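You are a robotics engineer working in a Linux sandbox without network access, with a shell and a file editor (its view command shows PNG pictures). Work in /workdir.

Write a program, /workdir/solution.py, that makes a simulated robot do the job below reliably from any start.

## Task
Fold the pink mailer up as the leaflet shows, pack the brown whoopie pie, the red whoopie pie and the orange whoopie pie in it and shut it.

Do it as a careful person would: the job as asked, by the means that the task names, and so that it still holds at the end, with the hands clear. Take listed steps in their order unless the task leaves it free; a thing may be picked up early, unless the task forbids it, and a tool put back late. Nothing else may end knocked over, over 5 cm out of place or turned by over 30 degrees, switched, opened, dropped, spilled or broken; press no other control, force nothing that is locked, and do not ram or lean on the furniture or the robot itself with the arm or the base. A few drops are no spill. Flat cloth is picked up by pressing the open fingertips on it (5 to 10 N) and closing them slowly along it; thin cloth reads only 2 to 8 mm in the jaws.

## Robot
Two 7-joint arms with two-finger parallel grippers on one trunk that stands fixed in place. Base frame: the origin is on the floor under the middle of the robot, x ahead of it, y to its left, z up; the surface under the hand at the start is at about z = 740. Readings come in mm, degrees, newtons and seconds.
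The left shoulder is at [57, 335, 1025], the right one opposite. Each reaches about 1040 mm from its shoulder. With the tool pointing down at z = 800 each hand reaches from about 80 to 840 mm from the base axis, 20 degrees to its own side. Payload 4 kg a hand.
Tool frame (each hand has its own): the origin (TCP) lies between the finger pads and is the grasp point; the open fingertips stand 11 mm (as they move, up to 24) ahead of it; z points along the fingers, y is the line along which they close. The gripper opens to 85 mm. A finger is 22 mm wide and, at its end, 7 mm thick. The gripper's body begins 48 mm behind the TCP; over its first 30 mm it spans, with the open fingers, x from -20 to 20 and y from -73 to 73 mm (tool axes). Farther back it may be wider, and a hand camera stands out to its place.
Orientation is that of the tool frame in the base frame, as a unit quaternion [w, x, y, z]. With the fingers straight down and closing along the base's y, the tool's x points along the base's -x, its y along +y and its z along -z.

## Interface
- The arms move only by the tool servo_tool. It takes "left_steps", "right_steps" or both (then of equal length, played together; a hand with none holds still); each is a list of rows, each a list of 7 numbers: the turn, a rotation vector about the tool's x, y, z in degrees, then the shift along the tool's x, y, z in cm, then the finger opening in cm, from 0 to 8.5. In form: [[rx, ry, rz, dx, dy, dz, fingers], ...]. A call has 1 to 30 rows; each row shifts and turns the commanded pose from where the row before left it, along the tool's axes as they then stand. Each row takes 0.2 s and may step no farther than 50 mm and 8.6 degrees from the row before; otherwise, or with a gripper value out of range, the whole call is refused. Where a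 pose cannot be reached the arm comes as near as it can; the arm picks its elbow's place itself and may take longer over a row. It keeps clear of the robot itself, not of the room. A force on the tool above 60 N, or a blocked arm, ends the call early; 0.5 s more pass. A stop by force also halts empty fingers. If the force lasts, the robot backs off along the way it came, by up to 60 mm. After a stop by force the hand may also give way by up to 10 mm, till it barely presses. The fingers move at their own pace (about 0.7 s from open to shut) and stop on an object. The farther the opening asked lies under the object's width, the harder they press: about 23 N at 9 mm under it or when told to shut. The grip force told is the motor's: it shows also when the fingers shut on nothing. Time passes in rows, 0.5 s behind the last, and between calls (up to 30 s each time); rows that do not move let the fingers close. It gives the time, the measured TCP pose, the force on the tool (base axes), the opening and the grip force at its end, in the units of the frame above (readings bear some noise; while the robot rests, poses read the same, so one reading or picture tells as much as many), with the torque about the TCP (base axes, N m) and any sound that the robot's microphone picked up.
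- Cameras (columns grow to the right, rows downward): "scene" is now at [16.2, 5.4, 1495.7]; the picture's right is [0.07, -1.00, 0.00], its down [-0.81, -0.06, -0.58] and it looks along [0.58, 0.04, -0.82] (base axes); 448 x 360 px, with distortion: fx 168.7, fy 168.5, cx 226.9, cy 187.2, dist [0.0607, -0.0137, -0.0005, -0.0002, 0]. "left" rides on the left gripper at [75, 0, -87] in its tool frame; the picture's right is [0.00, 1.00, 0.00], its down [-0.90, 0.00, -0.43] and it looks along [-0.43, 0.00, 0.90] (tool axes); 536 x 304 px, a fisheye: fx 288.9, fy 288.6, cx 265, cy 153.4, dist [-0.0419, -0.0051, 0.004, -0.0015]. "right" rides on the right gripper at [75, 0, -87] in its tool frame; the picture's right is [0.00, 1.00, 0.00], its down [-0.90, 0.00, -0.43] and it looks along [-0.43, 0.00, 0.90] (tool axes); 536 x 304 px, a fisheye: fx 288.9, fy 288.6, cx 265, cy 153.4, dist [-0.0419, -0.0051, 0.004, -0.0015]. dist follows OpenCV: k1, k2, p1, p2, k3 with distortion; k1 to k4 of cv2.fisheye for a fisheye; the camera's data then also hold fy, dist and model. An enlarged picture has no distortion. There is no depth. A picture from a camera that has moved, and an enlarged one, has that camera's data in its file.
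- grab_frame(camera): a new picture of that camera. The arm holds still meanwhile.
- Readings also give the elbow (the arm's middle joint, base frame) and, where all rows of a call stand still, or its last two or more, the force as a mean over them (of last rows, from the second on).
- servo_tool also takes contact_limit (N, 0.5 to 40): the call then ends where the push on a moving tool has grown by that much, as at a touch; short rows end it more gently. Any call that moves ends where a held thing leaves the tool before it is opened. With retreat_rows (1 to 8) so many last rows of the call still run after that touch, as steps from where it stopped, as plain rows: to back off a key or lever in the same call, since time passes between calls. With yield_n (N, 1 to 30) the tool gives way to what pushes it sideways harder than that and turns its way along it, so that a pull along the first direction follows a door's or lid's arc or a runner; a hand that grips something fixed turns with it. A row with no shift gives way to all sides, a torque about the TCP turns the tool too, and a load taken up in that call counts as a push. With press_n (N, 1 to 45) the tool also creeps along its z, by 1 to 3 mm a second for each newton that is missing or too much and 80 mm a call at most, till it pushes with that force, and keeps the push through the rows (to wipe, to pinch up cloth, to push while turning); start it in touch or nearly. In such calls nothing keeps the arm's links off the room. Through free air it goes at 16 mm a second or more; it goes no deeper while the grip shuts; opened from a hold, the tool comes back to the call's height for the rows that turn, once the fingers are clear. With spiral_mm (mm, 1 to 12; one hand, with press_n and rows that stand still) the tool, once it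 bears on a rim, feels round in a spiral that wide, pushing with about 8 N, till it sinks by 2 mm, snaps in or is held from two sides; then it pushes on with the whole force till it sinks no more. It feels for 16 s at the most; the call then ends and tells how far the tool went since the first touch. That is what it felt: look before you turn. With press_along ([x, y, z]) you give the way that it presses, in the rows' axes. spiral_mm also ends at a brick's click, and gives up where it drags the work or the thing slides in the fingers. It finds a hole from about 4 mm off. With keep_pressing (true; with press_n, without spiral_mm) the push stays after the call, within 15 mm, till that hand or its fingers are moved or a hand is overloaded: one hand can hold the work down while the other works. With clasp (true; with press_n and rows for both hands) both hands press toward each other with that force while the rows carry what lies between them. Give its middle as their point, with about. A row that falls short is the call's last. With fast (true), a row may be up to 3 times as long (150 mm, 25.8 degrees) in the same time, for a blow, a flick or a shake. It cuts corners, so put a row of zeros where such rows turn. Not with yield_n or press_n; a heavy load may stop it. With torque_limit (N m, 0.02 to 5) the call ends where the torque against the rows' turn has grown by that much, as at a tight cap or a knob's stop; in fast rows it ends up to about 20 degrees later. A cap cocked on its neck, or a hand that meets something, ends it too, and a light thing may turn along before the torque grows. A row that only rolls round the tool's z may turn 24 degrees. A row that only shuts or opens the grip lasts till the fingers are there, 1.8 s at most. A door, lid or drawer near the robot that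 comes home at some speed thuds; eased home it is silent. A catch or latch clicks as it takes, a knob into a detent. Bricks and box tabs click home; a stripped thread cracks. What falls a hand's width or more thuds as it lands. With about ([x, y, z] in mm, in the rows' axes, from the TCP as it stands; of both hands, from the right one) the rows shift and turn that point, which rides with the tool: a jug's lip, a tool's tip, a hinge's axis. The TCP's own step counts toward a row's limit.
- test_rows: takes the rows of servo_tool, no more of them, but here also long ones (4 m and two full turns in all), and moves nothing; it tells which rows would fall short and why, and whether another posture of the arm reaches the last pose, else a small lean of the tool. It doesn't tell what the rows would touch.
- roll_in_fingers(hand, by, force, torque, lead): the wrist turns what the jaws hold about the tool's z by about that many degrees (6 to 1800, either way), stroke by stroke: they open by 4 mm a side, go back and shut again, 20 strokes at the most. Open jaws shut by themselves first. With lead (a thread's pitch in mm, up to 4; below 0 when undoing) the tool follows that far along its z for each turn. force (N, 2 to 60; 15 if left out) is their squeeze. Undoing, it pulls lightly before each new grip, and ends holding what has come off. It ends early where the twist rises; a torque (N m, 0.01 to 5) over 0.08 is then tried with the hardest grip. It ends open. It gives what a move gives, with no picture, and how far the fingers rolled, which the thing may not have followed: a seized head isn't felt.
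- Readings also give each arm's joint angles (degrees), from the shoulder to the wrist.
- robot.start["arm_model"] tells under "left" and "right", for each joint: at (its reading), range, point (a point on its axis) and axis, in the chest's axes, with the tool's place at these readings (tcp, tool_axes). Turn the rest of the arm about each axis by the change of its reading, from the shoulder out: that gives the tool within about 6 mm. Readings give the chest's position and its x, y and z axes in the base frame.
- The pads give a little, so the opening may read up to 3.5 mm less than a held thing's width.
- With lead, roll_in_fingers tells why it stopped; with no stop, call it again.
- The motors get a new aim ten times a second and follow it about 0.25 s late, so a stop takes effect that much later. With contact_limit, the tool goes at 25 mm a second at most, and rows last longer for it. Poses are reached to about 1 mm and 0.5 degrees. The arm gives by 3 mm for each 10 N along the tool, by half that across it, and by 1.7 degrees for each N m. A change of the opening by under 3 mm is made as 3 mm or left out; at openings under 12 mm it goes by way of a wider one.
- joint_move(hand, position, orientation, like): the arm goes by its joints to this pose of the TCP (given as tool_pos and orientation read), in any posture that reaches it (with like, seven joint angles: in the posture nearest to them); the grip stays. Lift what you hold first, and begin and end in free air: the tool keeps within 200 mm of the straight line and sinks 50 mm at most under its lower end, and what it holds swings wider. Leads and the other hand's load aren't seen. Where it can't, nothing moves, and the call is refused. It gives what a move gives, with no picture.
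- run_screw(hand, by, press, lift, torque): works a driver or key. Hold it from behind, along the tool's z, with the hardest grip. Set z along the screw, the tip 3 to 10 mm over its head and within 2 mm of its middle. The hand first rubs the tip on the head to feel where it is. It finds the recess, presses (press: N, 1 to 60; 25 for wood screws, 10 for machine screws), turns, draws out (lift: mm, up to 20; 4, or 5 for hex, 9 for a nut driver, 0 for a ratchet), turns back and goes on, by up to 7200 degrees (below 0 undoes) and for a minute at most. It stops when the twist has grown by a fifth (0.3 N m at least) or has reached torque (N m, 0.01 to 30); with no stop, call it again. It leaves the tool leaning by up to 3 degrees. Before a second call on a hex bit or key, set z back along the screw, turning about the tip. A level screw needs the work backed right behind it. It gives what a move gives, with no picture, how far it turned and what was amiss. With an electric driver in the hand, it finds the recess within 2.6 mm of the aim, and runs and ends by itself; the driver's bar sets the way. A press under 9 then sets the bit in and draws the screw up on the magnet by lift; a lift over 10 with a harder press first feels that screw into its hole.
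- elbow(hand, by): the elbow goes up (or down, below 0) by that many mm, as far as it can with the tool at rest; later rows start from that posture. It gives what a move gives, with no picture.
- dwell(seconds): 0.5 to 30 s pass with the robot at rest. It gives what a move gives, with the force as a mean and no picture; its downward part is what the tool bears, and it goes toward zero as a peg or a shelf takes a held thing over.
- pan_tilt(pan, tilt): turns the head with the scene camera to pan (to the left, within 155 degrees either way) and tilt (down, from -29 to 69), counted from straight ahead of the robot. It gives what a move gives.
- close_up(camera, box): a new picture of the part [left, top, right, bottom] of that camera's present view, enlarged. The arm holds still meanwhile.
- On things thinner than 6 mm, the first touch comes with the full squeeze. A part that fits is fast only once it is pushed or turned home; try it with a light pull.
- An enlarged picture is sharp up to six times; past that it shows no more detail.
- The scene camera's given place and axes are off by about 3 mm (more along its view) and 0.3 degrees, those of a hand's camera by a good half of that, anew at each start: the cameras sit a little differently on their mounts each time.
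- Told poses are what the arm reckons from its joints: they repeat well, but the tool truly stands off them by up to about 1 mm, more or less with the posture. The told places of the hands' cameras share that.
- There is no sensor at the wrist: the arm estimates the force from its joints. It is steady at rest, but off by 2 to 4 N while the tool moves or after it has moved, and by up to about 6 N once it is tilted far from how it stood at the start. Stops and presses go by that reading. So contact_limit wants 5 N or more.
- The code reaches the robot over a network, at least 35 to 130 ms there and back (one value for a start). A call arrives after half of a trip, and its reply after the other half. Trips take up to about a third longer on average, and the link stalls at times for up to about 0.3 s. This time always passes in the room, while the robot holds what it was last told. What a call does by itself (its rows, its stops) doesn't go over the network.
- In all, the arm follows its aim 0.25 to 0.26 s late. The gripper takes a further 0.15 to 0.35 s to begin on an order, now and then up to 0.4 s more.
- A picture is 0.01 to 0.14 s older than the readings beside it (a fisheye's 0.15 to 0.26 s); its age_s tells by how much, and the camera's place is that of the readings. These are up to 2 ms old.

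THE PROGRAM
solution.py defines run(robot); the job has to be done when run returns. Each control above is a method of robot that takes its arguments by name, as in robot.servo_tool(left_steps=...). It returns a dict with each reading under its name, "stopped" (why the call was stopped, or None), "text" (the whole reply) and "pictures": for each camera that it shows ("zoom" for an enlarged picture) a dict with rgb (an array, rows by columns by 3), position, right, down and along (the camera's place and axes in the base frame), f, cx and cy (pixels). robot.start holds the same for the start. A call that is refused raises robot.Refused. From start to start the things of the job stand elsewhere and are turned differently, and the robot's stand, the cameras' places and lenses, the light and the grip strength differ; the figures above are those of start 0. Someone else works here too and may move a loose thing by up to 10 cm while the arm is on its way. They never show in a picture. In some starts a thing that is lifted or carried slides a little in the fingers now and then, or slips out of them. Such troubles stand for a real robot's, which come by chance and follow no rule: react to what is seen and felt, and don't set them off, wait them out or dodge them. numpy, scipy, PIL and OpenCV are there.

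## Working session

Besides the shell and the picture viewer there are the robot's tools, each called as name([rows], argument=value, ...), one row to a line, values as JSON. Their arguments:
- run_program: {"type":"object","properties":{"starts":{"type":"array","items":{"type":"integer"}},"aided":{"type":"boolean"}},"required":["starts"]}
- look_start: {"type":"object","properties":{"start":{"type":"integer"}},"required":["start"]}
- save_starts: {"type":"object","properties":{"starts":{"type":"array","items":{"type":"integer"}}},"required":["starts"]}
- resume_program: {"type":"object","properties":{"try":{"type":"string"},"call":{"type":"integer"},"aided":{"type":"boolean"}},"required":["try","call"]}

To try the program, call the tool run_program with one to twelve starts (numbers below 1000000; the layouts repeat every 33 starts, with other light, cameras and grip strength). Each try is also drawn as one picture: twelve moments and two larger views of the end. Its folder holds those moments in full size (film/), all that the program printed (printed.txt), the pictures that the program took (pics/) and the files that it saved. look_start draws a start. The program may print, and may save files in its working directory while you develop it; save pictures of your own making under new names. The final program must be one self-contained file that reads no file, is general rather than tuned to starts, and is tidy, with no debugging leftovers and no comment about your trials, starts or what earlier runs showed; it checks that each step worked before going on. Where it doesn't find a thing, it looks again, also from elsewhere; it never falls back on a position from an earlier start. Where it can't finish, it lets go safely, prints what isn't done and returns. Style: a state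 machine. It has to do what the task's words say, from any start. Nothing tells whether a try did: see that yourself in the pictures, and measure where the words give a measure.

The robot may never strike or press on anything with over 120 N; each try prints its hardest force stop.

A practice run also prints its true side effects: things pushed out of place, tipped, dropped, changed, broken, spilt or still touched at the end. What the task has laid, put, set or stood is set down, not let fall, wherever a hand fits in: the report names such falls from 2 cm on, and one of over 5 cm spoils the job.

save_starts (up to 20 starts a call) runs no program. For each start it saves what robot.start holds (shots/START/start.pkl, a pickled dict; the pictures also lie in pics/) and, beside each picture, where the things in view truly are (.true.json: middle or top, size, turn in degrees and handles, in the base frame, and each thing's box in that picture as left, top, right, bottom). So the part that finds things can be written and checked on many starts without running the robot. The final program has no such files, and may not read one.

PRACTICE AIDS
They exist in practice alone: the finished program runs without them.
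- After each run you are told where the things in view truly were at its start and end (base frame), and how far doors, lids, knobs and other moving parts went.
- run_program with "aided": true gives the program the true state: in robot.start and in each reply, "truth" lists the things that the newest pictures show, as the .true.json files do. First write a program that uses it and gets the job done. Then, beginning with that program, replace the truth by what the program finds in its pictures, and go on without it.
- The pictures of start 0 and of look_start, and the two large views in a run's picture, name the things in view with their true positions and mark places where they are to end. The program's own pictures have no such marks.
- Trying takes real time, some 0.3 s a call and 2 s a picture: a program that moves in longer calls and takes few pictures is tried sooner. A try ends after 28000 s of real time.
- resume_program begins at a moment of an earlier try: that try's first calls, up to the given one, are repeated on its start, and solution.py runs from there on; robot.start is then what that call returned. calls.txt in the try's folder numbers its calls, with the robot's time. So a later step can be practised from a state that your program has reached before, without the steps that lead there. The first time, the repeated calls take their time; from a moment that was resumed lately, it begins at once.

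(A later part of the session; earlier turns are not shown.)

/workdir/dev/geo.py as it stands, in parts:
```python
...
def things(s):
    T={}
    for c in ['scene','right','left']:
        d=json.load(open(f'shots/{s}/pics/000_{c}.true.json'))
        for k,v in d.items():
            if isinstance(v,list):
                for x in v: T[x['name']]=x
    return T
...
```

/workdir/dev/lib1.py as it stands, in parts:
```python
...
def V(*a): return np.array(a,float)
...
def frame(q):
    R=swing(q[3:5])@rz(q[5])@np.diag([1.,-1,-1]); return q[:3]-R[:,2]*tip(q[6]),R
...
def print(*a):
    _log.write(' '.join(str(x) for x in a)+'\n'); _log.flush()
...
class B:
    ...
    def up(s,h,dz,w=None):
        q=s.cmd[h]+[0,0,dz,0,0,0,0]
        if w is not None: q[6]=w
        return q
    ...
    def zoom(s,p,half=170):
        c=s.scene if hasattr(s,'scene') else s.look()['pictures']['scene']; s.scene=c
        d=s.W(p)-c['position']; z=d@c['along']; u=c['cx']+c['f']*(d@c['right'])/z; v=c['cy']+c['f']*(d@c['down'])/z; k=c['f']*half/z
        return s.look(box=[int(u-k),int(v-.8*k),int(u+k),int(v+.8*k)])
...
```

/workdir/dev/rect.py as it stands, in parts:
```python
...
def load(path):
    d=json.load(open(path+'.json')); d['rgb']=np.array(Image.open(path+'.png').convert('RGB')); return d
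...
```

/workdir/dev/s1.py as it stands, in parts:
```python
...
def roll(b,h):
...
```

View /workdir/view/a.png

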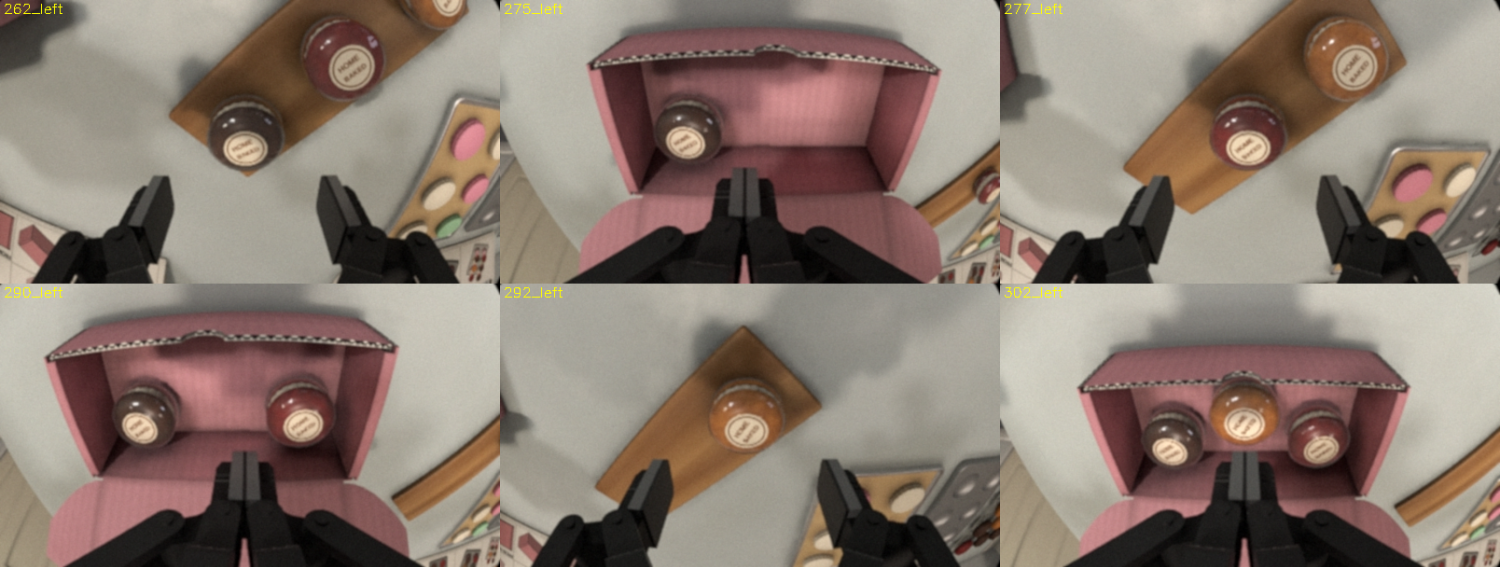

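```bash
mkdir -p /workdir/src; cd /workdir
cat > src/a_head.py <<'EOF'
"""Fold the pink mailer, pack the three whoopie pies in it and shut it.

The program is a state machine (see Job.STATES). Every state first looks at the mailer, then works on
it with one hand while the other holds it, and then checks what came of it.

Units are mm, degrees, newtons and seconds. The mailer's frame has its origin on the table under the
middle of the floor panel, X to its right, Y toward the lid and Z up.
"""
import cv2
import numpy as np
from scipy.spatial.transform import Rotation

LEFT, RIGHT = "left", "right"
HANDS = (LEFT, RIGHT)
SIDE = {LEFT: -1, RIGHT: 1}
OTHER = {LEFT: RIGHT, RIGHT: LEFT}
TABLE_HEIGHT = 740.0


class Trouble(Exception):
    """A step did not come out as it should."""


def vec(*values):
    return np.array(values, float)


def sin(degrees):
    return np.sin(np.radians(degrees))


def cos(degrees):
    return np.cos(np.radians(degrees))


def unit(v):
    return v / (np.linalg.norm(v, axis=-1, keepdims=True) + 1e-12)


def wrap(degrees):
    return (degrees + 180) % 360 - 180


def rotation(vector):
    """Matrix of a rotation vector given in degrees."""
    return cv2.Rodrigues(np.radians(np.asarray(vector, float)))[0]


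def turn_z(degrees):
    return rotation((0, 0, degrees))


EX, EY, EZ = np.eye(3)
EOF
cat > src/b_model.py <<'EOF'


# ---------------------------------------------------------------------------------------------------
# The mailer: flat panels joined by creases
# ---------------------------------------------------------------------------------------------------

HALF_CARD = 1.5


def arc_points(centre, radius, angles):
    return [(centre[0] + radius * cos(a), centre[1] + radius * sin(a)) for a in angles]


def die_line():
    """Each panel's parent and outline in the flat blank. The crease runs from the last point to the first."""
    flap = [(87.5, 209)] + arc_points((69.5, 242.5), 18, range(0, 91, 30))
    notch = arc_points((0, -109.3), 11, range(0, 181, 30))
    panels = {
        "floor": (None, [(-103.3, -51.5), (103.3, -51.5), (103.3, 51.5), (-103.3, 51.5)]),
        "front": ("floor", [(100, -51.5), (100, -109.3), *notch, (-100, -109.3), (-100, -51.5)]),
        "back": ("floor", [(100, 51.5), (100, 109.7), (-100, 109.7), (-100, 51.5)]),
        "lid": ("back", [(92, 109.7), (92, 209), (-92, 209), (-92, 109.7)]),
        "flap": ("lid", flap + [(-x, y) for x, y in flap[::-1]]),
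    }
    ear = [(100, 55), (147.5, 55), (147.5, 92), (122, 107.5), (100, 107.5)]
    for hand in HANDS:
        halves = {
            "outer": ("floor", [(103.3, -53), (161.3, -53), (161.3, 53), (103.3, 53)]),
            "top": (hand + " outer", [(161.3, -49), (168, -49), (168, 49), (161.3, 49)]),
            "inner": (hand + " top", [(168, -49), (224.7, -46), (224.7, -9), (227, -9), (227, 9), (224.7, 9),
                                      (224.7, 46), (168, 49)]),
            "front ear": ("front", [(x, -y) for x, y in ear]),
            "back ear": ("back", ear),
            "wing": ("lid", [(92, 112), (110, 116), (126, 126), (137, 140), (141, 153), (141, 185), (92, 203)]),
        }
        for name, (parent, outline) in halves.items():
            panels[hand + " " + name] = (parent, [(SIDE[hand] * x, y) for x, y in outline])
    return {name: (parent, np.array(outline, float)) for name, (parent, outline) in panels.items()}


class Pattern:
    """The blank's panels, with points along their cut edges and creases."""

    CORNER = vec(-240, -120)
    SPACING = 6.0

    def __init__(self):
        panels = die_line()
        self.names = list(panels)
        self.parent = [parent and self.names.index(parent) for parent, _ in panels.values()]
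        self.outline = [outline for _, outline in panels.values()]
        self.masks = np.zeros((len(panels), 400, 480), np.uint8)
        self.pivot, self.axis = [], []
        for mask, outline in zip(self.masks, self.outline):
            cv2.fillPoly(mask, [np.round((outline - self.CORNER) * 8).astype(np.int32)], 1, shift=3)
            axis = unit(vec(*(outline[0] - outline[-1]), 0))
            away = vec(*(outline.mean(0) - outline[0]), 0)
            self.pivot.append(vec(*outline[0], HALF_CARD))
            self.axis.append(axis * np.sign(np.cross(axis, away)[2]))
        rows = [row for k in range(len(panels)) for row in self.border(k)]
        self.panel, self.point, self.outward, self.creased = (np.array(column) for column in zip(*rows))
        self.along = np.cross(EZ, self.outward)

    def border(self, k):
        """Points round panel k, leaving out those on the creases of the panels that hang on it."""
        outline = self.outline[k]
        sense = np.sign(cv2.contourArea(outline.astype(np.float32), oriented=True))
        children = [j for j, parent in enumerate(self.parent) if parent == k]
        for i, (a, b) in enumerate(zip(outline, np.roll(outline, -1, 0))):
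            outward = sense * np.cross(unit(vec(*(b - a), 0)), EZ)
            creased = k > 0 and i == len(outline) - 1
            count = int(np.linalg.norm(b - a) / self.SPACING + 0.3)
            for share in (np.arange(count) + 0.5) / max(count, 1):
                point = vec(*(a + share * (b - a)), HALF_CARD)
                if not any(self.covers(j, point + reach * outward) for j in children for reach in (1, 3)):
                    yield k, point, outward, creased

    def covers(self, k, points):
        cell = np.clip(np.round(points[..., :2] - self.CORNER), 0, (479, 399)).astype(int)
        return self.masks[k][cell[..., 1], cell[..., 0]] > 0

    def family(self, name):
        """Numbers of a panel and of all that hang on it."""
        members = [self.names.index(name)]
        for k, parent in enumerate(self.parent):
            if parent in members:
                members.append(k)
        return members


PATTERN = Pattern()


class Mailer:
    """Where the mailer stands and how far each crease is folded."""

    def __init__(self, x, y, yaw, z, folds=None):
        self.x, self.y, self.yaw, self.z = x, y, yaw, z
        self.folds = dict.fromkeys(PATTERN.names[1:], 0.0) if folds is None else dict(folds)

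    def moved(self, x, y, yaw):
        return Mailer(x, y, yaw, self.z, self.folds)

    def changed(self, steps):
        """A copy with steps added to x, y, yaw or folds."""
        copy = self.moved(self.x + steps.get("x", 0), self.y + steps.get("y", 0), self.yaw + steps.get("yaw", 0))
        for name in steps.keys() & copy.folds.keys():
            copy.folds[name] += steps[name]
        return copy

    @property
    def origin(self):
        return vec(self.x, self.y, self.z)

    @property
    def axes(self):
        return turn_z(self.yaw)

    def world(self, points):
        return self.origin + np.asarray(points, float) @ self.axes.T

    def local(self, points):
        return (np.asarray(points, float) - self.origin) @ self.axes

    def frames(self):
        """Rotations and shifts that take each panel from the flat blank to the base frame."""
        turns, shifts = [self.axes], [self.origin]
        for k, name in enumerate(PATTERN.names[1:], 1):
            fold, pivot, parent = rotation(PATTERN.axis[k] * self.folds[name]), PATTERN.pivot[k], PATTERN.parent[k]
            turns.append(turns[parent] @ fold)
            shifts.append(turns[parent] @ (pivot - fold @ pivot) + shifts[parent])
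        return np.array(turns), np.array(shifts)

    def place(self, panels, points):
        """Base-frame places of points of the flat blank."""
        turns, shifts = self.frames()
        return np.einsum("nij,nj->ni", turns[panels], points) + shifts[panels]

    def first_hit(self, eye, targets, skip=None):
        """Distance from the eye to the first panel on the way through each target."""
        rays = unit(targets - eye)
        nearest = np.full(len(rays), np.inf)
        for k, (turn, shift) in enumerate(zip(*self.frames())):
            start, ways = (eye - shift) @ turn, rays @ turn
            reach = (HALF_CARD - start[2]) / (ways[:, 2] + 1e-9)
            hit = (reach > 0) & PATTERN.covers(k, start + reach[:, None] * ways)
            if skip is not None:
                hit &= skip != k
            nearest = np.where(hit, np.minimum(nearest, reach), nearest)
        return nearest
EOF
cat > src/c_vision.py <<'EOF'


# ---------------------------------------------------------------------------------------------------
# Pictures, and fitting the mailer to them
# ---------------------------------------------------------------------------------------------------

PINK = 0.22  # (red + blue) / 2 over green, less one, of the card once the table is made grey


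def table_colour(rgb):
    """The commonest bright, nearly grey colour of a picture."""
    pixels = cv2.blur(rgb.astype(np.float32), (5, 5))[::2, ::2].reshape(-1, 3) + 1
    tint = np.log(pixels[:, (0, 2)] / pixels[:, 1:2])
    usable = (pixels[:, 1] > 0.6 * np.percentile(pixels[:, 1], 95)) & (np.abs(tint).max(1) < 0.25)
    if usable.sum() < 100:
        return vec(180, 180, 180)
    pixels, tint = pixels[usable], tint[usable]
    counts, reds, blues = np.histogram2d(*tint.T, bins=50, range=[(-0.25, 0.25)] * 2)
    i, j = np.unravel_index(cv2.GaussianBlur(counts, (0, 0), 1.2).argmax(), counts.shape)
    return np.median(pixels[np.abs(tint - (reds[i], blues[j])).max(1) < 0.04], axis=0)


class Camera:
    """What is learnt of a camera: its colour cast and how it sits on its mount."""

    def __init__(self, name):
        self.name = name
        self.grey = None
        self.error = np.zeros(6)  # shift (mm) and turn (degrees) in the camera's own axes
        self.doubt = vec(3, 3, 5, 0.3, 0.3, 0.3) * (1 if name == "scene" else 0.6)


class View:
    """One picture with its camera's place."""

    def __init__(self, picture, camera):
        if camera.grey is None:
            camera.grey = table_colour(picture["rgb"])
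        self.camera, self.picture = camera, picture
        self.rgb = (picture["rgb"] / camera.grey).astype(np.float32)
        self.size = vec(*self.rgb.shape[1::-1])
        self.focal = vec(picture["f"], picture.get("fy", picture["f"]))
        self.centre = vec(picture["cx"], picture["cy"])
        self.told_axes = np.column_stack([picture[key] for key in ("right", "down", "along")])
        smooth = cv2.GaussianBlur(self.rgb, (0, 0), 0.7)
        self.magenta = (smooth[..., 0] + smooth[..., 2]) / 2 - smooth[..., 1]
        self.green = smooth[..., 1] + 0.04
        self.pinkness = self.magenta / self.green / PINK

    @property
    def eye(self):
        return self.picture["position"] + self.told_axes @ self.camera.error[:3]

    @property
    def axes(self):
        return self.told_axes @ rotation(self.camera.error[3:])

    def distort(self, q):
        """Picture coordinates, over the focal length, of directions in the camera's axes."""
        model, k = self.picture.get("model"), self.picture.get("dist")
        if model == "fisheye":
            radius = np.linalg.norm(q[..., :2], axis=-1, keepdims=True) + 1e-9
            angle = np.minimum(np.arctan2(radius, q[..., 2:]), 1.5)
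            return q[..., :2] / radius * angle * np.polyval([*k[::-1], 1], angle ** 2)
        flat = q[..., :2] / np.maximum(q[..., 2:], 1e-3)
        if model != "radial":
            return flat
        a, b = flat[..., 0], flat[..., 1]
        square = np.minimum(a * a + b * b, 4)
        gain = np.polyval([k[4], k[1], k[0], 1], square)
        return np.stack([a * gain + 2 * k[2] * a * b + k[3] * (square + 2 * a * a),
                         b * gain + k[2] * (square + 2 * b * b) + 2 * k[3] * a * b], -1)

    def project(self, points):
        return self.distort((points - self.eye) @ self.axes) * self.focal + self.centre

    def rays(self, pixels):
        """Base-frame directions through pixels."""
        wanted = (np.asarray(pixels, float) - self.centre) / self.focal
        guess = wanted.copy()
        for _ in range(12):
            radius = np.linalg.norm(guess, axis=-1, keepdims=True) + 1e-9
            depth = radius / np.tan(radius) if self.picture.get("model") == "fisheye" else np.ones_like(radius)
            q = np.concatenate([guess, depth], -1)
            guess = guess + 0.9 * (wanted - self.distort(q))
        return unit(q) @ self.axes.T

    def on_level(self, pixels, height):
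        rays = self.rays(pixels)
        return self.eye + rays * (height - self.eye[2]) / np.minimum(rays[..., 2:], -1e-3)

    def shows(self, pixels, margin=3):
        return ((pixels > margin) & (pixels < self.size - 1 - margin)).all(-1)

    @staticmethod
    def sample(layer, pixels):
        flat = pixels.reshape(-1, 2).astype(np.float32)
        padded = np.zeros((-(-max(len(flat), 1) // 1024) * 1024, 2), np.float32)
        padded[:len(flat)] = np.clip(flat, -1e4, 1e4)
        values = cv2.remap(layer, padded.reshape(-1, 1024, 2), None, cv2.INTER_LINEAR)
        return values.reshape(-1, *layer.shape[2:])[:len(flat)].reshape(pixels.shape[:-1] + layer.shape[2:])


class Edges:
    """The points of the mailer at which a view should show pink on one side only."""

    def __init__(self, view, mailer, panels=None):
        chosen = np.ones(len(PATTERN.panel), bool) if panels is None else np.isin(PATTERN.panel, panels)
        panel, creased = PATTERN.panel[chosen], PATTERN.creased[chosen]
        turns, eye = mailer.frames()[0][panel], view.eye
        middle = mailer.place(panel, PATTERN.point[chosen])
        outward, along = (np.einsum("nij,nj->ni", turns, v[chosen]) for v in (PATTERN.outward, PATTERN.along))
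        sight, normal = unit(eye - middle), turns[:, :, 2]
        across = unit(np.cross(along, sight))
        across *= np.sign((across * outward).sum(1))[:, None]
        facing = (normal * sight).sum(1)
        offset = HALF_CARD * np.where(creased[:, None], across, np.sign(facing)[:, None] * normal)
        place = middle + offset
        distance = np.linalg.norm(place - eye, axis=1)
        pixel = view.project(place)
        band = ~creased & ((outward * sight).sum(1) > 0.55)  # the corrugated cut edge is turned to the camera
        clear = np.isinf(mailer.first_hit(eye, place + 2 * across))
        clear &= np.isinf(mailer.first_hit(eye, place + 4 * across))
        valid = view.shows(pixel) & (np.abs(facing) > 0.15) & (band | clear)
        for shift in (-3, 2.5):
            valid &= mailer.first_hit(eye, place + shift * across, panel) > distance - 3
        self.view, self.panel = view, panel[valid]
        self.point = (PATTERN.point[chosen] + np.einsum("nij,ni->nj", turns, offset))[valid]
        self.pixel = pixel[valid]
        self.tangent = view.project((place + along)[valid]) - self.pixel
        step = view.project((place + across)[valid]) - self.pixel
        normal = unit(self.tangent[:, ::-1] * (1, -1))
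        scale = (normal * step).sum(1)
        self.normal, self.scale = normal * np.sign(scale)[:, None], np.abs(scale)  # scale: pixels per mm

    def measure(self, reach):
        """Look up to reach mm to either side of each point for the end of the pink."""
        view = self.view
        pitch = np.maximum(0.5, self.scale / 3)[:, None]
        half = int(np.ceil(reach * (self.scale[:, None] / pitch).max(initial=1))) + 4
        shifts = np.arange(-half, half + 1) * pitch
        pixels = self.pixel[:, None] + shifts[..., None] * self.normal[:, None]
        lanes = pixels + vec(-2, -1, 0, 1, 2)[:, None, None, None] * self.tangent[:, None]
        magenta, green = (view.sample(layer, lanes).mean(0) for layer in (view.magenta, view.green))
        inside, outside = magenta[:, :-8], np.minimum(magenta[:, 8:], magenta[:, 7:-1])
        fall = magenta[:, 3:-5] - magenta[:, 5:-3]
        gap = shifts[:, 4:-4] / self.scale[:, None]
        good = (inside > 0.45 * PINK * green[:, :-8]) & (outside < 0.5 * inside) & (fall > 0.2 * inside)
        good &= (np.abs(gap) < reach) & view.shows(pixels[:, :-8], 0) & view.shows(pixels[:, 8:], 0)
        good &= (fall >= np.roll(fall, 1, 1)) & (fall > np.roll(fall, -1, 1))
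        best = np.where(good, np.abs(gap), np.inf).argmin(1)
        rows = np.arange(len(best))
        before, peak, after = (fall[rows, np.clip(best + k, 0, fall.shape[1] - 1)] for k in (-1, 0, 1))
        fine = np.clip(0.5 * (before - after) / np.minimum(before - 2 * peak + after, -1e-6), -1, 1)
        self.found = good[rows, best]
        self.seen = self.pixel + (shifts[rows, best + 4] + fine * pitch[:, 0])[:, None] * self.normal
        return self

    def misses(self, mailer):
        """How far outside the model's edges the seen edges lie, in mm."""
        pixel = self.view.project(mailer.place(self.panel, self.point))
        return (((self.seen - pixel) * self.normal).sum(1) / self.scale)[self.found]

    def noise(self):
        return np.hypot(0.45, 0.3 / self.scale[self.found])


def fit(views, mailer, doubts, reaches=(9, 5, 3, 2), panels=None, cameras=()):
    """Adjust the mailer's figures named in doubts, and the cameras' mounts, till its edges match the views.

    Returns the mailer and how uncertain each figure remains.
    """
    names = list(doubts)
    prior = np.concatenate([[doubts[name] for name in names], *(camera.doubt for camera in cameras)])
    state = np.concatenate([np.zeros(len(names)), *(camera.error for camera in cameras)])

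    def apply(values):
        for k, camera in enumerate(cameras):
            camera.error = values[len(names) + 6 * k:][:6].copy()
        return mailer.changed(dict(zip(names, values)))

    def misses(values):
        model = apply(values)
        return np.concatenate([e.misses(model) for e in edges])

    for reach in reaches:
        model = apply(state)
        edges = [Edges(view, model, panels).measure(reach) for view in views]
        noise = np.concatenate([e.noise() for e in edges])
        miss = misses(state)
        slopes = np.column_stack([(miss - misses(state + 0.05 * step)) / 0.05 for step in np.eye(len(state))])
        step = np.zeros(len(state))
        for width in np.geomspace(reach, 0.25 * reach, 6):
            weight = 0.25 / noise ** 2 / (1 + ((miss - slopes @ step) / np.maximum(width, 1.5 * noise)) ** 2) ** 2
            information = slopes.T @ (slopes * weight[:, None]) + np.diag(prior ** -2.0)
            step = np.linalg.solve(information, slopes.T @ (weight * miss) - state / prior ** 2)
        state = state + step
    return apply(state), dict(zip(names, np.sqrt(np.diag(np.linalg.inv(information)))))


def agreement(views, mailer, panels=None, reach=1.8):
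    """How many edge points are seen where the model has them, and how many are in view."""
    edges = [Edges(view, mailer, panels).measure(reach) for view in views]
    return sum(int(e.found.sum()) for e in edges), sum(len(e.found) for e in edges)


def search(view, mailer, span, turn):
    """The place, within span mm and turn degrees of the mailer's, where its shape best covers the pink."""
    pink = cv2.GaussianBlur(np.clip(2 * view.pinkness - 1, -1, 1).astype(np.float32), (0, 0), 1.0)
    pink[view.green < 0.2] *= 0.3
    pink = np.pad(pink[1:-1, 1:-1], 1)
    best = mailer
    for pitch, notch in ((12, 6), (4, 2)):
        frames = best.frames()[0][PATTERN.panel]
        border = best.place(PATTERN.panel, PATTERN.point)
        outward = np.einsum("nij,nj->ni", frames, PATTERN.outward)
        inner, outer = border - 1.2 * pitch * outward, border + 1.2 * pitch * outward
        free = np.isinf(best.first_hit(view.eye, outer))
        inner, outer = (best.local(points[free][::2]) for points in (inner, outer))
        steps = np.arange(-(span // pitch), span // pitch + 1) * pitch
        shifts = np.stack(np.meshgrid(steps, steps, 0), -1).reshape(-1, 1, 3)
        top, centre = -np.inf, best
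        for yaw in centre.yaw + np.arange(-(turn // notch), turn // notch + 1) * notch:
            turned = centre.moved(centre.x, centre.y, yaw)
            inside, outside = (view.sample(pink, view.project(turned.world(points) + shifts))
                               for points in (inner, outer))
            scores = (np.minimum(inside, -outside) + 0.5 * (inside - outside)).mean(1)
            if scores.max() > top:
                top, best = scores.max(), turned.moved(*(turned.origin + shifts[scores.argmax(), 0])[:2], yaw)
        span, turn = 12, 6
    return best
EOF
cat > dev/vis.py <<'EOF'
import sys,pickle,json,time; sys.path.insert(0,'/workdir/dev')
import glob
src=''.join(open(f).read() for f in sorted(glob.glob('/workdir/src/[a-z]_*.py')))
exec(compile(src,'all.py','exec'))
from PIL import Image
np.set_printoptions(precision=2,suppress=True,linewidth=200)
def overlay(view,m,k=2,reach=2,panels=None):
    im=cv2.resize(view.picture['rgb'],None,fx=k,fy=k,interpolation=cv2.INTER_CUBIC)
    e=Edges(view,m,panels).measure(reach)
    for p,f in zip(e.pixel,e.found): cv2.circle(im,tuple(((p+.5)*k*8-4).round().astype(int)),11,(0,255,0) if f else (0,0,255),-1,cv2.LINE_AA,3)
    return im
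def save(ims,cols,width=1500):
    h=max(i.shape[0] for i in ims); w=max(i.shape[1] for i in ims); M=np.zeros(((len(ims)+cols-1)//cols*h,cols*w,3),np.uint8)
    for k,i in enumerate(ims): M[k//cols*h:k//cols*h+i.shape[0],k%cols*w:k%cols*w+i.shape[1]]=i
    if M.shape[1]>width: M=cv2.resize(M,None,fx=width/M.shape[1],fy=width/M.shape[1],interpolation=cv2.INTER_AREA)
    Image.fromarray(M).save('/workdir/view/a.png')
def shot(s):
    from geo import things
    return pickle.load(open(f'/workdir/shots/{s}/start.pkl','rb')),things(s)
def loadpic(path):
    d=json.load(open(path+'.json')); d={k:np.array(v) if isinstance(v,list) else v for k,v in d.items()}; d['rgb']=np.array(Image.open(path+'.png').convert('RGB')); return d
EOF
cat > /tmp/t1.py <<'EOF'
import sys; sys.path.insert(0,'/workdir/dev')
from vis import *
print(len(PATTERN.panel))
ims=[]
for s in range(0,33,1):
    st,T=shot(s); t=T['pink mailer']; cams={n:Camera(n) for n in st['pictures']}; V={n:View(p,cams[n]) for n,p in st['pictures'].items()}
    t0=time.time(); m=search(V['scene'],Mailer(550,-170,0,740),200,180); t1=time.time()
    m2,sd=fit([V['scene']],m,dict(x=20,y=20,yaw=10)); m3,sd3=fit([V['right']],m2,dict(x=20,y=20,yaw=10)); t2=time.time()
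    f=lambda m:vec(m.x-t['centre'][0],m.y-t['centre'][1],wrap(m.yaw-t['yaw']))
    print(s,f(m),f(m2),agreement([V['scene']],m2),f(m3),agreement([V['right']],m3),vec(*sd3.values()),'%.1f %.1f'%(t1-t0,t2-t1))
    if s in (3,7,10,21): ims.append(overlay(V['right'],m3))
save(ims,2)
EOF
python3 /tmp/t1.py
```

```text
620
0 [1. 0. 0.] [-0.58 -0.9   0.56] (150, 280) [-0.05 -0.65  0.11] (151, 265) [0.21 0.25 0.07] 1.3 0.1
1 [-4.  4. -1.] [-7.07  3.58 -0.02] (131, 274) [-3.   -2.28  0.12] (178, 206) [0.18 0.25 0.06] 0.9 0.1
2 [-4.  2.  0.] [-5.32  1.73 -0.44] (138, 264) [-3.31  0.29 -0.36] (210, 247) [0.2  0.14 0.05] 1.0 0.1
3 [ 4.  8. -1.] [ 1.87  8.14 -0.37] (160, 264) [-3.78 -0.48 -0.23] (239, 265) [0.13 0.19 0.05] 1.2 0.1
4 [3. 3. 0.] [3.12 2.29 0.05] (132, 295) [-1.28 -1.62 -0.16] (191, 263) [0.19 0.29 0.07] 0.9 0.1
5 [-2.  3.  1.] [-0.62  4.29  0.25] (129, 265) [-3.07  1.34  0.67] (9, 265) [0.59 1.35 0.4 ] 1.2 0.1
6 [-1.  2.  1.] [-1.41  1.99  0.21] (195, 264) [-1.93  2.01  0.4 ] (146, 186) [0.2  0.31 0.07] 0.9 0.1
7 [ 4. -3. -1.] [ 2.21 -4.41 -0.08] (171, 263) [ 0.67  0.86 -0.34] (177, 214) [0.17 0.2  0.07] 1.1 0.1
8 [ 3. -5.  0.] [ 0.84 -3.76 -0.28] (182, 264) [-1.01 -2.82 -0.05] (222, 263) [0.17 0.2  0.06] 0.9 0.1
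9 [ 0.  4. -1.] [-0.81  4.39 -0.23] (160, 279) [-0.81 -3.1   0.21] (232, 263) [0.15 0.24 0.06] 1.2 0.1
10 [-3.  6.  1.] [-5.1   7.53  0.22] (144, 266) [ 1.22 -4.55  0.41] (235, 260) [0.17 0.17 0.05] 1.2 0.1
11 [ 7.  4. -1.] [4.54 3.48 0.03] (175, 281) [-1.71 -2.6   0.13] (204, 227) [0.17 0.23 0.06] 1.1 0.1
12 [4. 1. 0.] [4.9  0.44 0.33] (128, 276) [-2.06 -0.65  0.  ] (179, 250) [0.21 0.26 0.07] 1.1 0.1
13 [ 5. -4.  1.] [ 3.65 -3.08  1.01] (132, 284) [0.23 1.61 0.76] (226, 278) [0.15 0.2  0.06] 1.1 0.1
14 [0. 0. 0.] [-0.51 -0.3   0.07] (125, 264) [-0.24  0.64 -0.15] (146, 252) [0.2  0.25 0.07] 1.1 0.1
15 [-1.  5.  1.] [-2.13  4.15  0.41] (157, 265) [-0.18 -0.92  0.52] (205, 266) [0.2  0.17 0.06] 1.1 0.1
16 [-9.  5.  1.] [-7.56  5.71  0.34] (168, 272) [-4.46 -3.57  0.42] (159, 223) [0.24 0.28 0.07] 1.1 0.1
17 [ 1. -2.  0.] [ 0.66 -0.53 -0.66] (119, 263) [-0.83 -3.48 -0.43] (125, 212) [0.22 0.27 0.08] 0.9 0.1
18 [ 4. -1.  0.] [1.79 0.25 0.54] (146, 280) [ 1.24 -1.51  0.31] (227, 264) [0.14 0.24 0.06] 1.1 0.1
19 [11. -1.  1.] [7.78 0.38 0.15] (101, 271) [-1.33 -0.07  0.17] (147, 222) [0.22 0.26 0.08] 1.1 0.1
20 [-2.  0.  1.] [-1.91  0.23  0.23] (168, 279) [-0.49  0.33 -0.17] (224, 264) [0.14 0.23 0.06] 1.1 0.1
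21 [0. 1. 1.] [-2.34  1.7   0.13] (121, 287) [-1.78  1.11 -0.15] (229, 273) [0.16 0.24 0.06] 1.2 0.1
22 [ 9.  1. -1.] [6.22 1.84 0.13] (164, 287) [-0.23  0.43  0.23] (158, 263) [0.2  0.24 0.06] 1.1 0.1
23 [ 7. -1.  0.] [ 7.94  0.14 -0.25] (166, 281) [-2.26 -0.43 -0.28] (188, 207) [0.16 0.21 0.06] 1.1 0.1
24 [ 2.  1. -1.] [ 0.92  3.2  -0.19] (165, 281) [-2.94 -4.03  0.11] (215, 264) [0.18 0.24 0.06] 1.2 0.1
25 [ 6.  0. -1.] [ 2.77 -0.45 -0.17] (150, 293) [ 0.14 -0.28 -0.32] (171, 264) [0.21 0.25 0.07] 1.2 0.1
26 [ 1. -1.  0.] [ 0.34 -1.28  0.18] (159, 263) [-1.4  -1.14 -0.19] (202, 264) [0.23 0.3  0.07] 1.2 0.1
27 [ 2.  1. -1.] [1.21 1.38 0.1 ] (144, 264) [-0.33  2.49  0.44] (113, 256) [0.29 0.21 0.08] 1.2 0.1
28 [-3.  1.  1.] [-2.25  0.35  0.35] (147, 286) [-2.72  1.27  0.24] (216, 264) [0.15 0.19 0.05] 1.1 0.1
29 [ 5.  0. -1.] [ 2.9   1.08 -0.29] (157, 295) [-1.58 -0.95 -0.14] (226, 263) [0.15 0.19 0.05] 1.2 0.1
30 [-3.  2.  0.] [-5.47  2.42 -0.02] (124, 263) [ 0.01 -0.19  0.05] (185, 265) [0.21 0.21 0.06] 1.2 0.1
31 [5. 1. 1.] [ 5.41 -0.4   0.09] (165, 272) [-3.86 -0.86  0.08] (118, 255) [0.27 0.33 0.09] 1.2 0.1
32 [-4. -3.  0.] [-2.85 -1.32 -0.75] (140, 264) [-1.48 -0.45 -0.55] (138, 187) [0.19 0.26 0.07] 1.1 0.1
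```

```bash
cd /workdir; ls src dev; cat runs/004_start3/pics/006_zoom.json; echo; ls runs/004_start3/pics | tr '\n' ' '; for d in runs/00[4-9]_* runs/01* runs/02[0-5]*; do echo -n "$d:$(ls $d/pics/*.png 2>/dev/null | wc -l) "; done
```

```text
dev:
clear.py
e1.py
e10.py
e11.py
e2.py
e3.py
e4.py
e5.py
e6.py
e7.py
e8.py
e9.py
geo.py
handview.py
kin.py
lib0.py
lib1.py
log.sh
m.py
mk.sh
mont.py
rect.py
s1.py
tables.py
vis.py

src:
a_head.py
b_model.py
c_vision.py
{"position": [19.6, 2.0, 1500.0], "right": [0.0265, -0.9996, 0.0], "down": [-0.7815, -0.0208, -0.6236], "along": [0.6234, 0.0166, -0.7818], "f": 782.8, "cx": 175.4, "cy": 112.7, "age_s": 0.041}
000_left.json 000_left.png 000_right.json 000_right.png 000_scene.json 000_scene.png 001_zoom.json 001_zoom.png 002_zoom.json 002_zoom.png 003_zoom.json 003_zoom.png 004_zoom.json 004_zoom.png 005_zoom.json 005_zoom.png 006_zoom.json 006_zoom.png 008_right.json 008_right.png 009_zoom.json 009_zoom.png 012_right.json 012_right.png 013_zoom.json 013_zoom.png runs/004_start3:13 runs/005_start3:9 runs/006_start3:12 runs/007_start3:19 runs/008_start3:7 runs/009_start4:17 runs/010_start4:9 runs/011_start32:28 runs/012_start32:28 runs/013_start32:13 runs/014_start65:30 runs/015_start9:11 runs/016_start9:19 runs/017_start9:7 runs/018_start17:4 runs/019_start17:17 runs/020_start17:6 runs/021_start19:13 runs/022_start17:21 runs/023_start17:20 runs/024_start17:15 runs/025_start17:14 
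```

View /workdir/view/a.png

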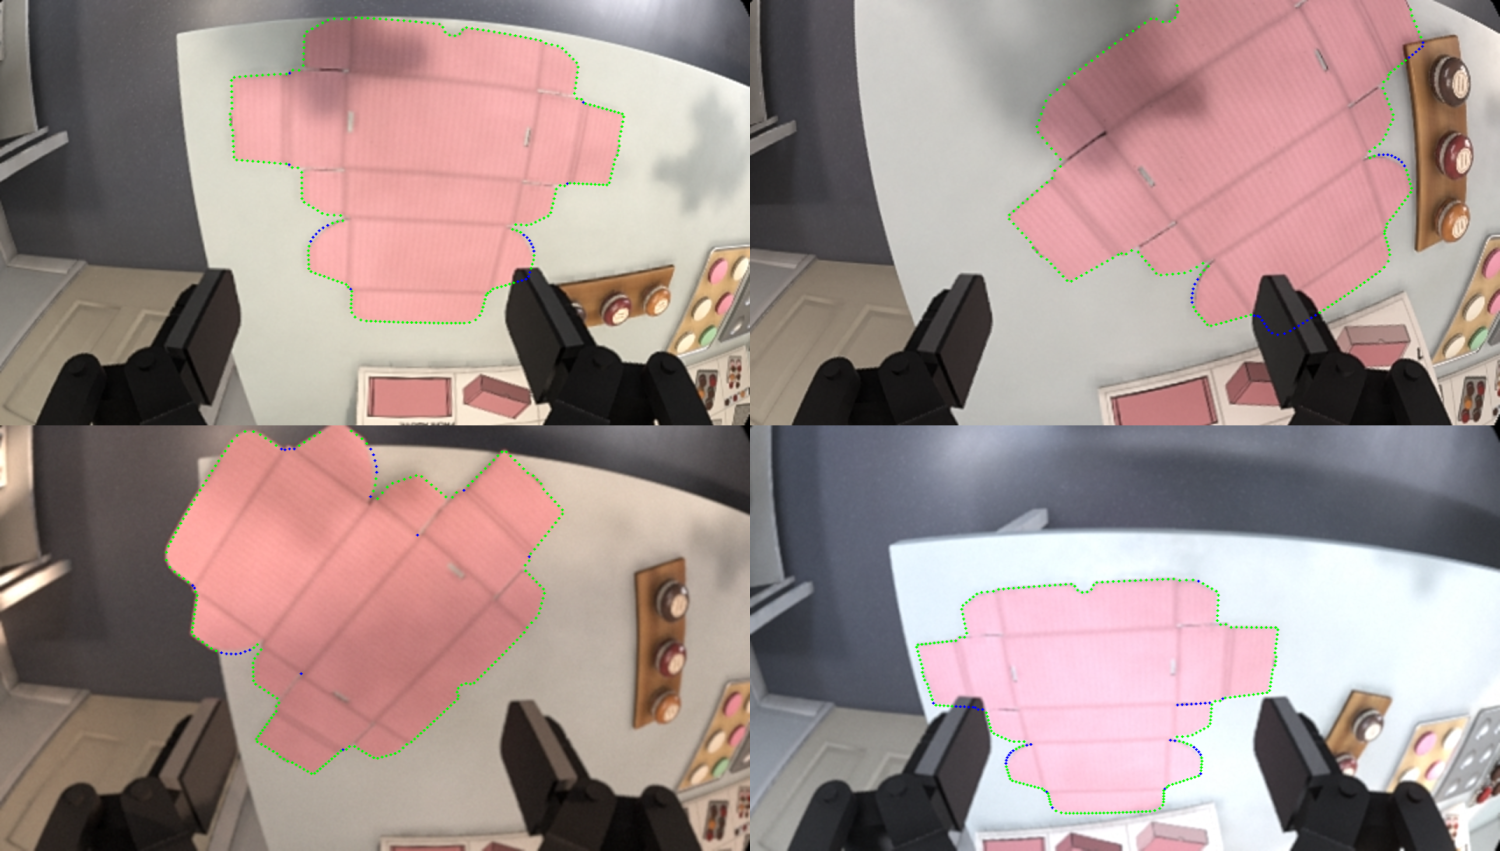

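```bash
cd /workdir; cat > /tmp/t2.py <<'EOF'
import sys; sys.path.insert(0,'/workdir/dev')
from vis import *
import collections
acc=collections.defaultdict(list); E=[]
for s in range(33):
    st,T=shot(s); t=T['pink mailer']; v=View(st['pictures']['right'],Camera('right'))
    m,sd=fit([v],Mailer(*t['centre'][:2],t['yaw'],740),dict(x=20,y=20,yaw=10))
    err=vec(m.x-t['centre'][0],m.y-t['centre'][1],0); E.append([*err[:2],*(err@m.axes)[:2],wrap(m.yaw-t['yaw'])])
    m,sd=fit([v],m,dict(x=20,y=20,yaw=10),cameras=[v.camera])
    e=Edges(v,m).measure(5)
    for k,p,r in zip(e.panel[e.found],e.point[e.found],e.misses(m)): acc[PATTERN.names[k].replace('left ','').replace('right ','').replace('front ear','ear').replace('back ear','ear'),round(abs(p[0])),round(abs(p[1]))].append(r)
print(np.mean(E,0),np.std(E,0))
last=None
for k in sorted(acc):
    if len(acc[k])<8: continue
    if k[0]!=last: print('\n'+k[0],end=': '); last=k[0]
    print('(%d,%d)%+.1f'%(k[1],k[2],np.median(acc[k])),end=' ')
EOF
python3 /tmp/t2.py
```

```text
[-1.37 -0.7   0.74 -0.41  0.06] [1.46 1.76 2.03 1.66 0.32]

ear: (104,108)-0.1 (111,108)-0.6 (118,108)-1.0 (125,106)-1.0 (130,103)-0.7 (135,100)-0.5 (140,97)-0.4 (145,94)-0.4 (148,58)-0.7 (148,64)+0.1 (148,70)+0.1 (148,77)+0.1 (148,83)+0.1 (148,89)-0.1 
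flap: (0,260)+0.3 (6,260)+0.3 (12,260)+0.2 (18,260)+0.3 (24,260)+0.3 (30,260)+0.2 (36,260)+0.3 (42,260)+0.3 (48,260)+0.2 (54,260)+0.3 (60,260)+0.2 (66,260)-0.0 (74,259)-0.4 (82,255)-1.0 (86,247)-0.8 (88,212)+0.3 (88,219)-0.0 (88,226)-0.0 (88,232)+0.0 (88,239)-0.3 
front: (3,99)+0.4 (8,102)+0.4 (10,107)+0.1 (14,109)+0.1 (20,109)+0.2 (26,109)+0.2 (32,109)+0.2 (38,109)+0.2 (44,109)+0.2 (50,109)+0.2 (56,109)+0.2 (61,109)+0.2 (67,109)+0.2 (73,109)+0.2 (79,109)+0.2 (85,109)+0.2 (91,109)+0.2 (97,109)+0.1 
inner: (171,49)-0.2 (177,48)-0.2 (184,48)-0.1 (190,48)-0.1 (196,48)-0.2 (203,47)-0.1 (209,47)-0.1 (215,46)-0.1 (222,46)-0.2 (225,12)+0.2 (225,18)-0.1 (225,24)-0.2 (225,31)-0.1 (225,37)-0.2 (225,43)-0.2 (227,0)-0.1 (227,6)-0.4 
lid: (89,209)+0.5 (92,206)+0.8 
outer: (152,53)-0.0 (158,53)-0.0 (161,50)+0.9 
top: (165,49)+0.1 
wing: (95,202)+0.2 (100,200)+0.0 (101,114)-0.5 (106,198)+0.0 (107,115)-1.1 (111,196)+0.1 (113,118)-1.9 (116,194)+0.2 (118,121)-2.4 (122,192)+0.3 (123,124)-3.6 (127,190)+0.3 (128,128)-4.1 (132,133)-3.9 (133,188)+0.3 (135,138)-4.0 (138,143)-3.4 (138,186)+0.2 (140,150)-1.7 (141,156)-0.2 (141,163)+0.1 (141,169)+0.1 (141,175)+0.1 (141,182)-0.1 
```

```bash
cd /workdir; python3 - <<'EOF'
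import re
p='src/b_model.py'; s=open(p).read()
s=s.replace('arc_points((69.5, 242.5), 18,','arc_points((67.5, 240.7), 20,').replace('-109.3','-109.5')
s=s.replace('(147.5, 92), (122, 107.5), (100, 107.5)','(147.5, 91.5), (121, 106.3), (100, 107.7)')
s=s.replace('[(92, 112), (110, 116), (126, 126), (137, 140), (141, 153), (141, 185), (92, 203)]','[(92, 112), (106, 116), (118, 124), (130, 137), (141, 156), (141, 185), (92, 203)]')
s=s.replace('[(92, 109.7), (92, 209), (-92, 209), (-92, 109.7)]','[(92.5, 109.7), (92.5, 209), (-92.5, 209), (-92.5, 109.7)]')
open(p,'w').write(s)
EOF
cat > /tmp/t3.py <<'EOF'
import sys; sys.path.insert(0,'/workdir/dev')
from vis import *
for run,c in (('004_start3',(462,-62,-93)),('011_start32',(422,-79,-88)),('014_start65',(422,-79,-88)),('015_start9',(566,-262,-91)),('018_start17',(457,-144,-88)),('021_start19',(475,-177,-83))):
    cam=Camera('scene'); v0=View(loadpic(f'runs/{run}/pics/000_scene'),cam)
    for f in [f'runs/{run}/pics/000_scene.png']+sorted(glob.glob(f'runs/{run}/pics/*zoom.png'))[:6 if run<'005' else 1]:
        v=View(loadpic(f[:-4]),cam)
        if np.linalg.norm(v.eye-v0.eye)>1: continue
        m,sd=fit([v],Mailer(*c,740),dict(x=20,y=20,yaw=10),reaches=(14,9,5,3))
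        print(f,v.focal,v.centre,vec(m.x,m.y,m.yaw)-c,agreement([v],m),vec(*sd.values()))
EOF
python3 /tmp/t3.py
```

```text
runs/004_start3/pics/000_scene.png [208.5 208.4] [226.9 187.2] [ 1.8   8.15 -0.37] (177, 267) [0.28 0.34 0.11]
runs/004_start3/pics/001_zoom.png [938. 938.] [254.6 455.5] [0. 0. 0.] (0, 0) [20. 20. 10.]
runs/004_start3/pics/002_zoom.png [2138.2 2138.2] [497.7 937.8] [0. 0. 0.] (0, 0) [20. 20. 10.]
runs/004_start3/pics/003_zoom.png [2134.2 2134.2] [ 70.3 936.8] [0. 0. 0.] (0, 0) [20. 20. 10.]
runs/004_start3/pics/004_zoom.png [2130.3 2130.3] [497.5 633.7] [0. 0. 0.] (0, 0) [20. 20. 10.]
runs/004_start3/pics/005_zoom.png [2130.3 2130.3] [ 70.1 633.7] [0. 0. 0.] (0, 0) [20. 20. 10.]
runs/004_start3/pics/006_zoom.png [782.8 782.8] [175.4 112.7] [ 0.64  6.79 -0.37] (256, 257) [0.11 0.15 0.04]
runs/011_start32/pics/000_scene.png [206.1 205.9] [226.9 187.2] [-2.98 -1.52 -0.71] (156, 266) [0.28 0.38 0.11]
runs/011_start32/pics/007_zoom.png [776.2 776.2] [119.7 103.3] [-3.85 -2.88 -0.82] (173, 266) [0.17 0.27 0.06]
runs/014_start65/pics/000_scene.png [194.8 194.6] [226.9 187.2] [ 3.48  7.58 -0.33] (134, 266) [0.32 0.36 0.12]
runs/014_start65/pics/010_zoom.png [733.9 733.9] [119.7 103.3] [ 5.44  6.88 -1.07] (87, 266) [0.28 0.34 0.11]
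runs/015_start9/pics/000_scene.png [168.3 168.1] [226.9 187.2] [-0.8   4.45 -0.18] (176, 283) [0.39 0.48 0.16]
runs/018_start17/pics/000_scene.png [174.6 174.4] [226.9 187.2] [ 0.78 -0.28 -0.55] (121, 267) [0.36 0.45 0.14]
runs/021_start19/pics/000_scene.png [178.2 178. ] [226.9 187.2] [7.92 0.12 0.13] (98, 275) [0.42 0.48 0.14]
```

```bash
cd /workdir; sed -i 's/self.centre = vec(picture\["cx"\], picture\["cy"\])/self.centre = vec(picture["cx"], picture["cy"]) - 0.5/' src/c_vision.py
python3 - <<'EOF'
import pickle
for s in (0,13,18,20,10,32):
    st=pickle.load(open(f'/workdir/shots/{s}/start.pkl','rb')); print(s,st['left_joint angles'],st['right_joint angles'],st['left_orientation'])
EOF
grep -h -o "TEXT.*" runs/0*/log.txt | sed 's/[0-9.-]\+/N/g' | sort | uniq -c | sort -rn | head -20 | cut -c1-330
cat > /tmp/t4.py <<'EOF'
import sys; sys.path.insert(0,'/workdir/dev')
from vis import *
ims=[]
for s in (0,1,5,10,14,21):
    st,T=shot(s)
    for n in ('scene','right'):
        v=View(st['pictures'][n],Camera(n)); xs=np.arange(300,480,3.)
        P=np.stack(np.meshgrid(xs,np.arange(60,130,5.) if n=='scene' else np.arange(-370,-340,3.),740,indexing='ij'),-1)[:,:,0]
        g=v.sample(v.rgb,v.project(P))[...,1].mean(1); i=np.argmax(np.diff(g)); print(s,n,'%.0f'%(xs[i]+1.5),g[max(0,i-6):i+8])
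EOF
python3 /tmp/t4.py
```

```text
0 [-28.0, 29.2, -59.7, 89.4, 25.7, 76.3, 145.2] [-16.4, 16.1, -49.9, 88.1, 12.4, 81.5, 145.8] [0.0, 0.0, 1.0, 0.001]
13 [-30.9, 5.2, 11.0, 96.4, -1.0, 78.5, -138.0] [-18.5, 30.9, -54.3, 84.7, 25.4, 77.3, 142.6] [-0.001, -0.001, 1.0, 0.0]
18 [29.4, 30.0, 46.3, 86.0, -22.1, 73.4, -160.7] [-14.6, 32.5, -49.7, 86.9, 25.5, 72.4, 141.5] [0.001, -0.001, 1.0, 0.001]
20 [3.3, 27.7, -26.4, 77.1, 12.1, 78.0, 150.4] [35.7, 29.8, 60.2, 89.3, -26.4, 76.2, -152.4] [0.0, 0.0, 1.0, 0.0]
10 [14.0, 21.5, -24.5, 79.0, 8.8, 81.4, 141.6] [-52.1, 38.1, -92.6, 93.6, 38.3, 88.8, 137.7] [0.0, -0.001, 1.0, 0.0]
32 [-27.1, 39.5, -72.5, 87.6, 37.9, 80.8, 132.2] [-18.4, 32.8, -56.2, 84.6, 27.5, 77.3, 140.4] [0.0, -0.001, 1.0, 0.0]
     34 TEXT ['right hand out of reach, approached as far as the arm can: row N (row N: joint N at its end (N is at the shoulder); short by N mm and N degrees)']
     32 TEXT ['stops so far: N, the hardest at N N']
      8 TEXT ['right hand out of reach, approached as far as the arm can: row N (row N: joint N, N at its end (N is at the shoulder); short by N mm and N degrees)']
      4 TEXT ['stopped in row N (left hand): the held thing left the tool; the commanded pose is now the measured one']
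      4 TEXT ['left hand out of reach, approached as far as the arm can: row N (row N: joint N at its end (N is at the shoulder); short by N mm and N degrees)']
      2 TEXT ['stops so far: N, the hardest at N N', 'stopped in row N (left hand): the held thing left the tool; the commanded pose is now the measured one']
      2 TEXT ['stopped in row N (right hand): the held thing left the tool; the commanded pose is now the measured one']
      2 TEXT ['heard: click']
      2 TEXT ["left hand out of reach, approached as far as the arm can: row N (row N: the arm would meet the robot's body; short by N mm and N degrees)"]
      1 TEXT ['stops so far: N, the hardest at N N', 'stopped in row N (right hand): the force on the tool passed its limit at N N (the readings are from after the stop); the commanded pose is now the measured one']
      1 TEXT ['stopped in row N (right hand): the force on the tool passed its limit at N N (the readings are from after the stop) (hand on the other arm); the commanded pose is now the measured one']
0 scene 340 [0.29 0.31 0.36 0.48 0.59 0.68 0.83 1.08 1.3  1.37 1.37 1.36 1.36 1.36]
0 right 346 [0.68 0.67 0.67 0.68 0.68 0.68 0.69 0.96 0.99 0.99 1.   1.   1.   1.  ]
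1 scene 338 [0.28 0.3  0.36 0.42 0.49 0.65 0.93 1.21 1.33 1.34 1.34 1.33 1.33 1.32]
1 right 386 [0.   0.   0.   0.   0.   0.   0.31 0.73 0.75 0.75 0.75 0.76 0.77 0.77]
5 scene 442 [0.31 0.37 0.49 0.6  0.65 0.7  0.82 1.06 1.25 1.31 1.31 1.31 1.3  1.3 ]
5 right 302 [0.24 0.61 0.68 0.7  0.7  0.71 0.72 0.72]
10 scene 328 [0.34 0.34 0.34 0.33 0.32 0.38 0.59 0.92 1.08 1.15 1.31 1.46 1.52 1.52]
10 right 326 [0.   0.   0.   0.   0.   0.   0.01 0.73 0.81 0.85 0.85 0.85 0.85 0.85]
14 scene 340 [0.44 0.44 0.48 0.63 0.79 0.88 0.99 1.19 1.36 1.4  1.39 1.38 1.37 1.37]
14 right 368 [0.   0.   0.   0.   0.   0.   0.16 0.8  0.83 0.83 0.83 0.83 0.82 0.82]
21 scene 442 [0.38 0.51 0.65 0.66 0.72 0.83 1.01 1.22 1.23 1.22 1.22 1.22 1.22 1.22]
21 right 304 [0.03 0.23 0.45 0.47 0.48 0.48 0.47 0.48 0.48]
```

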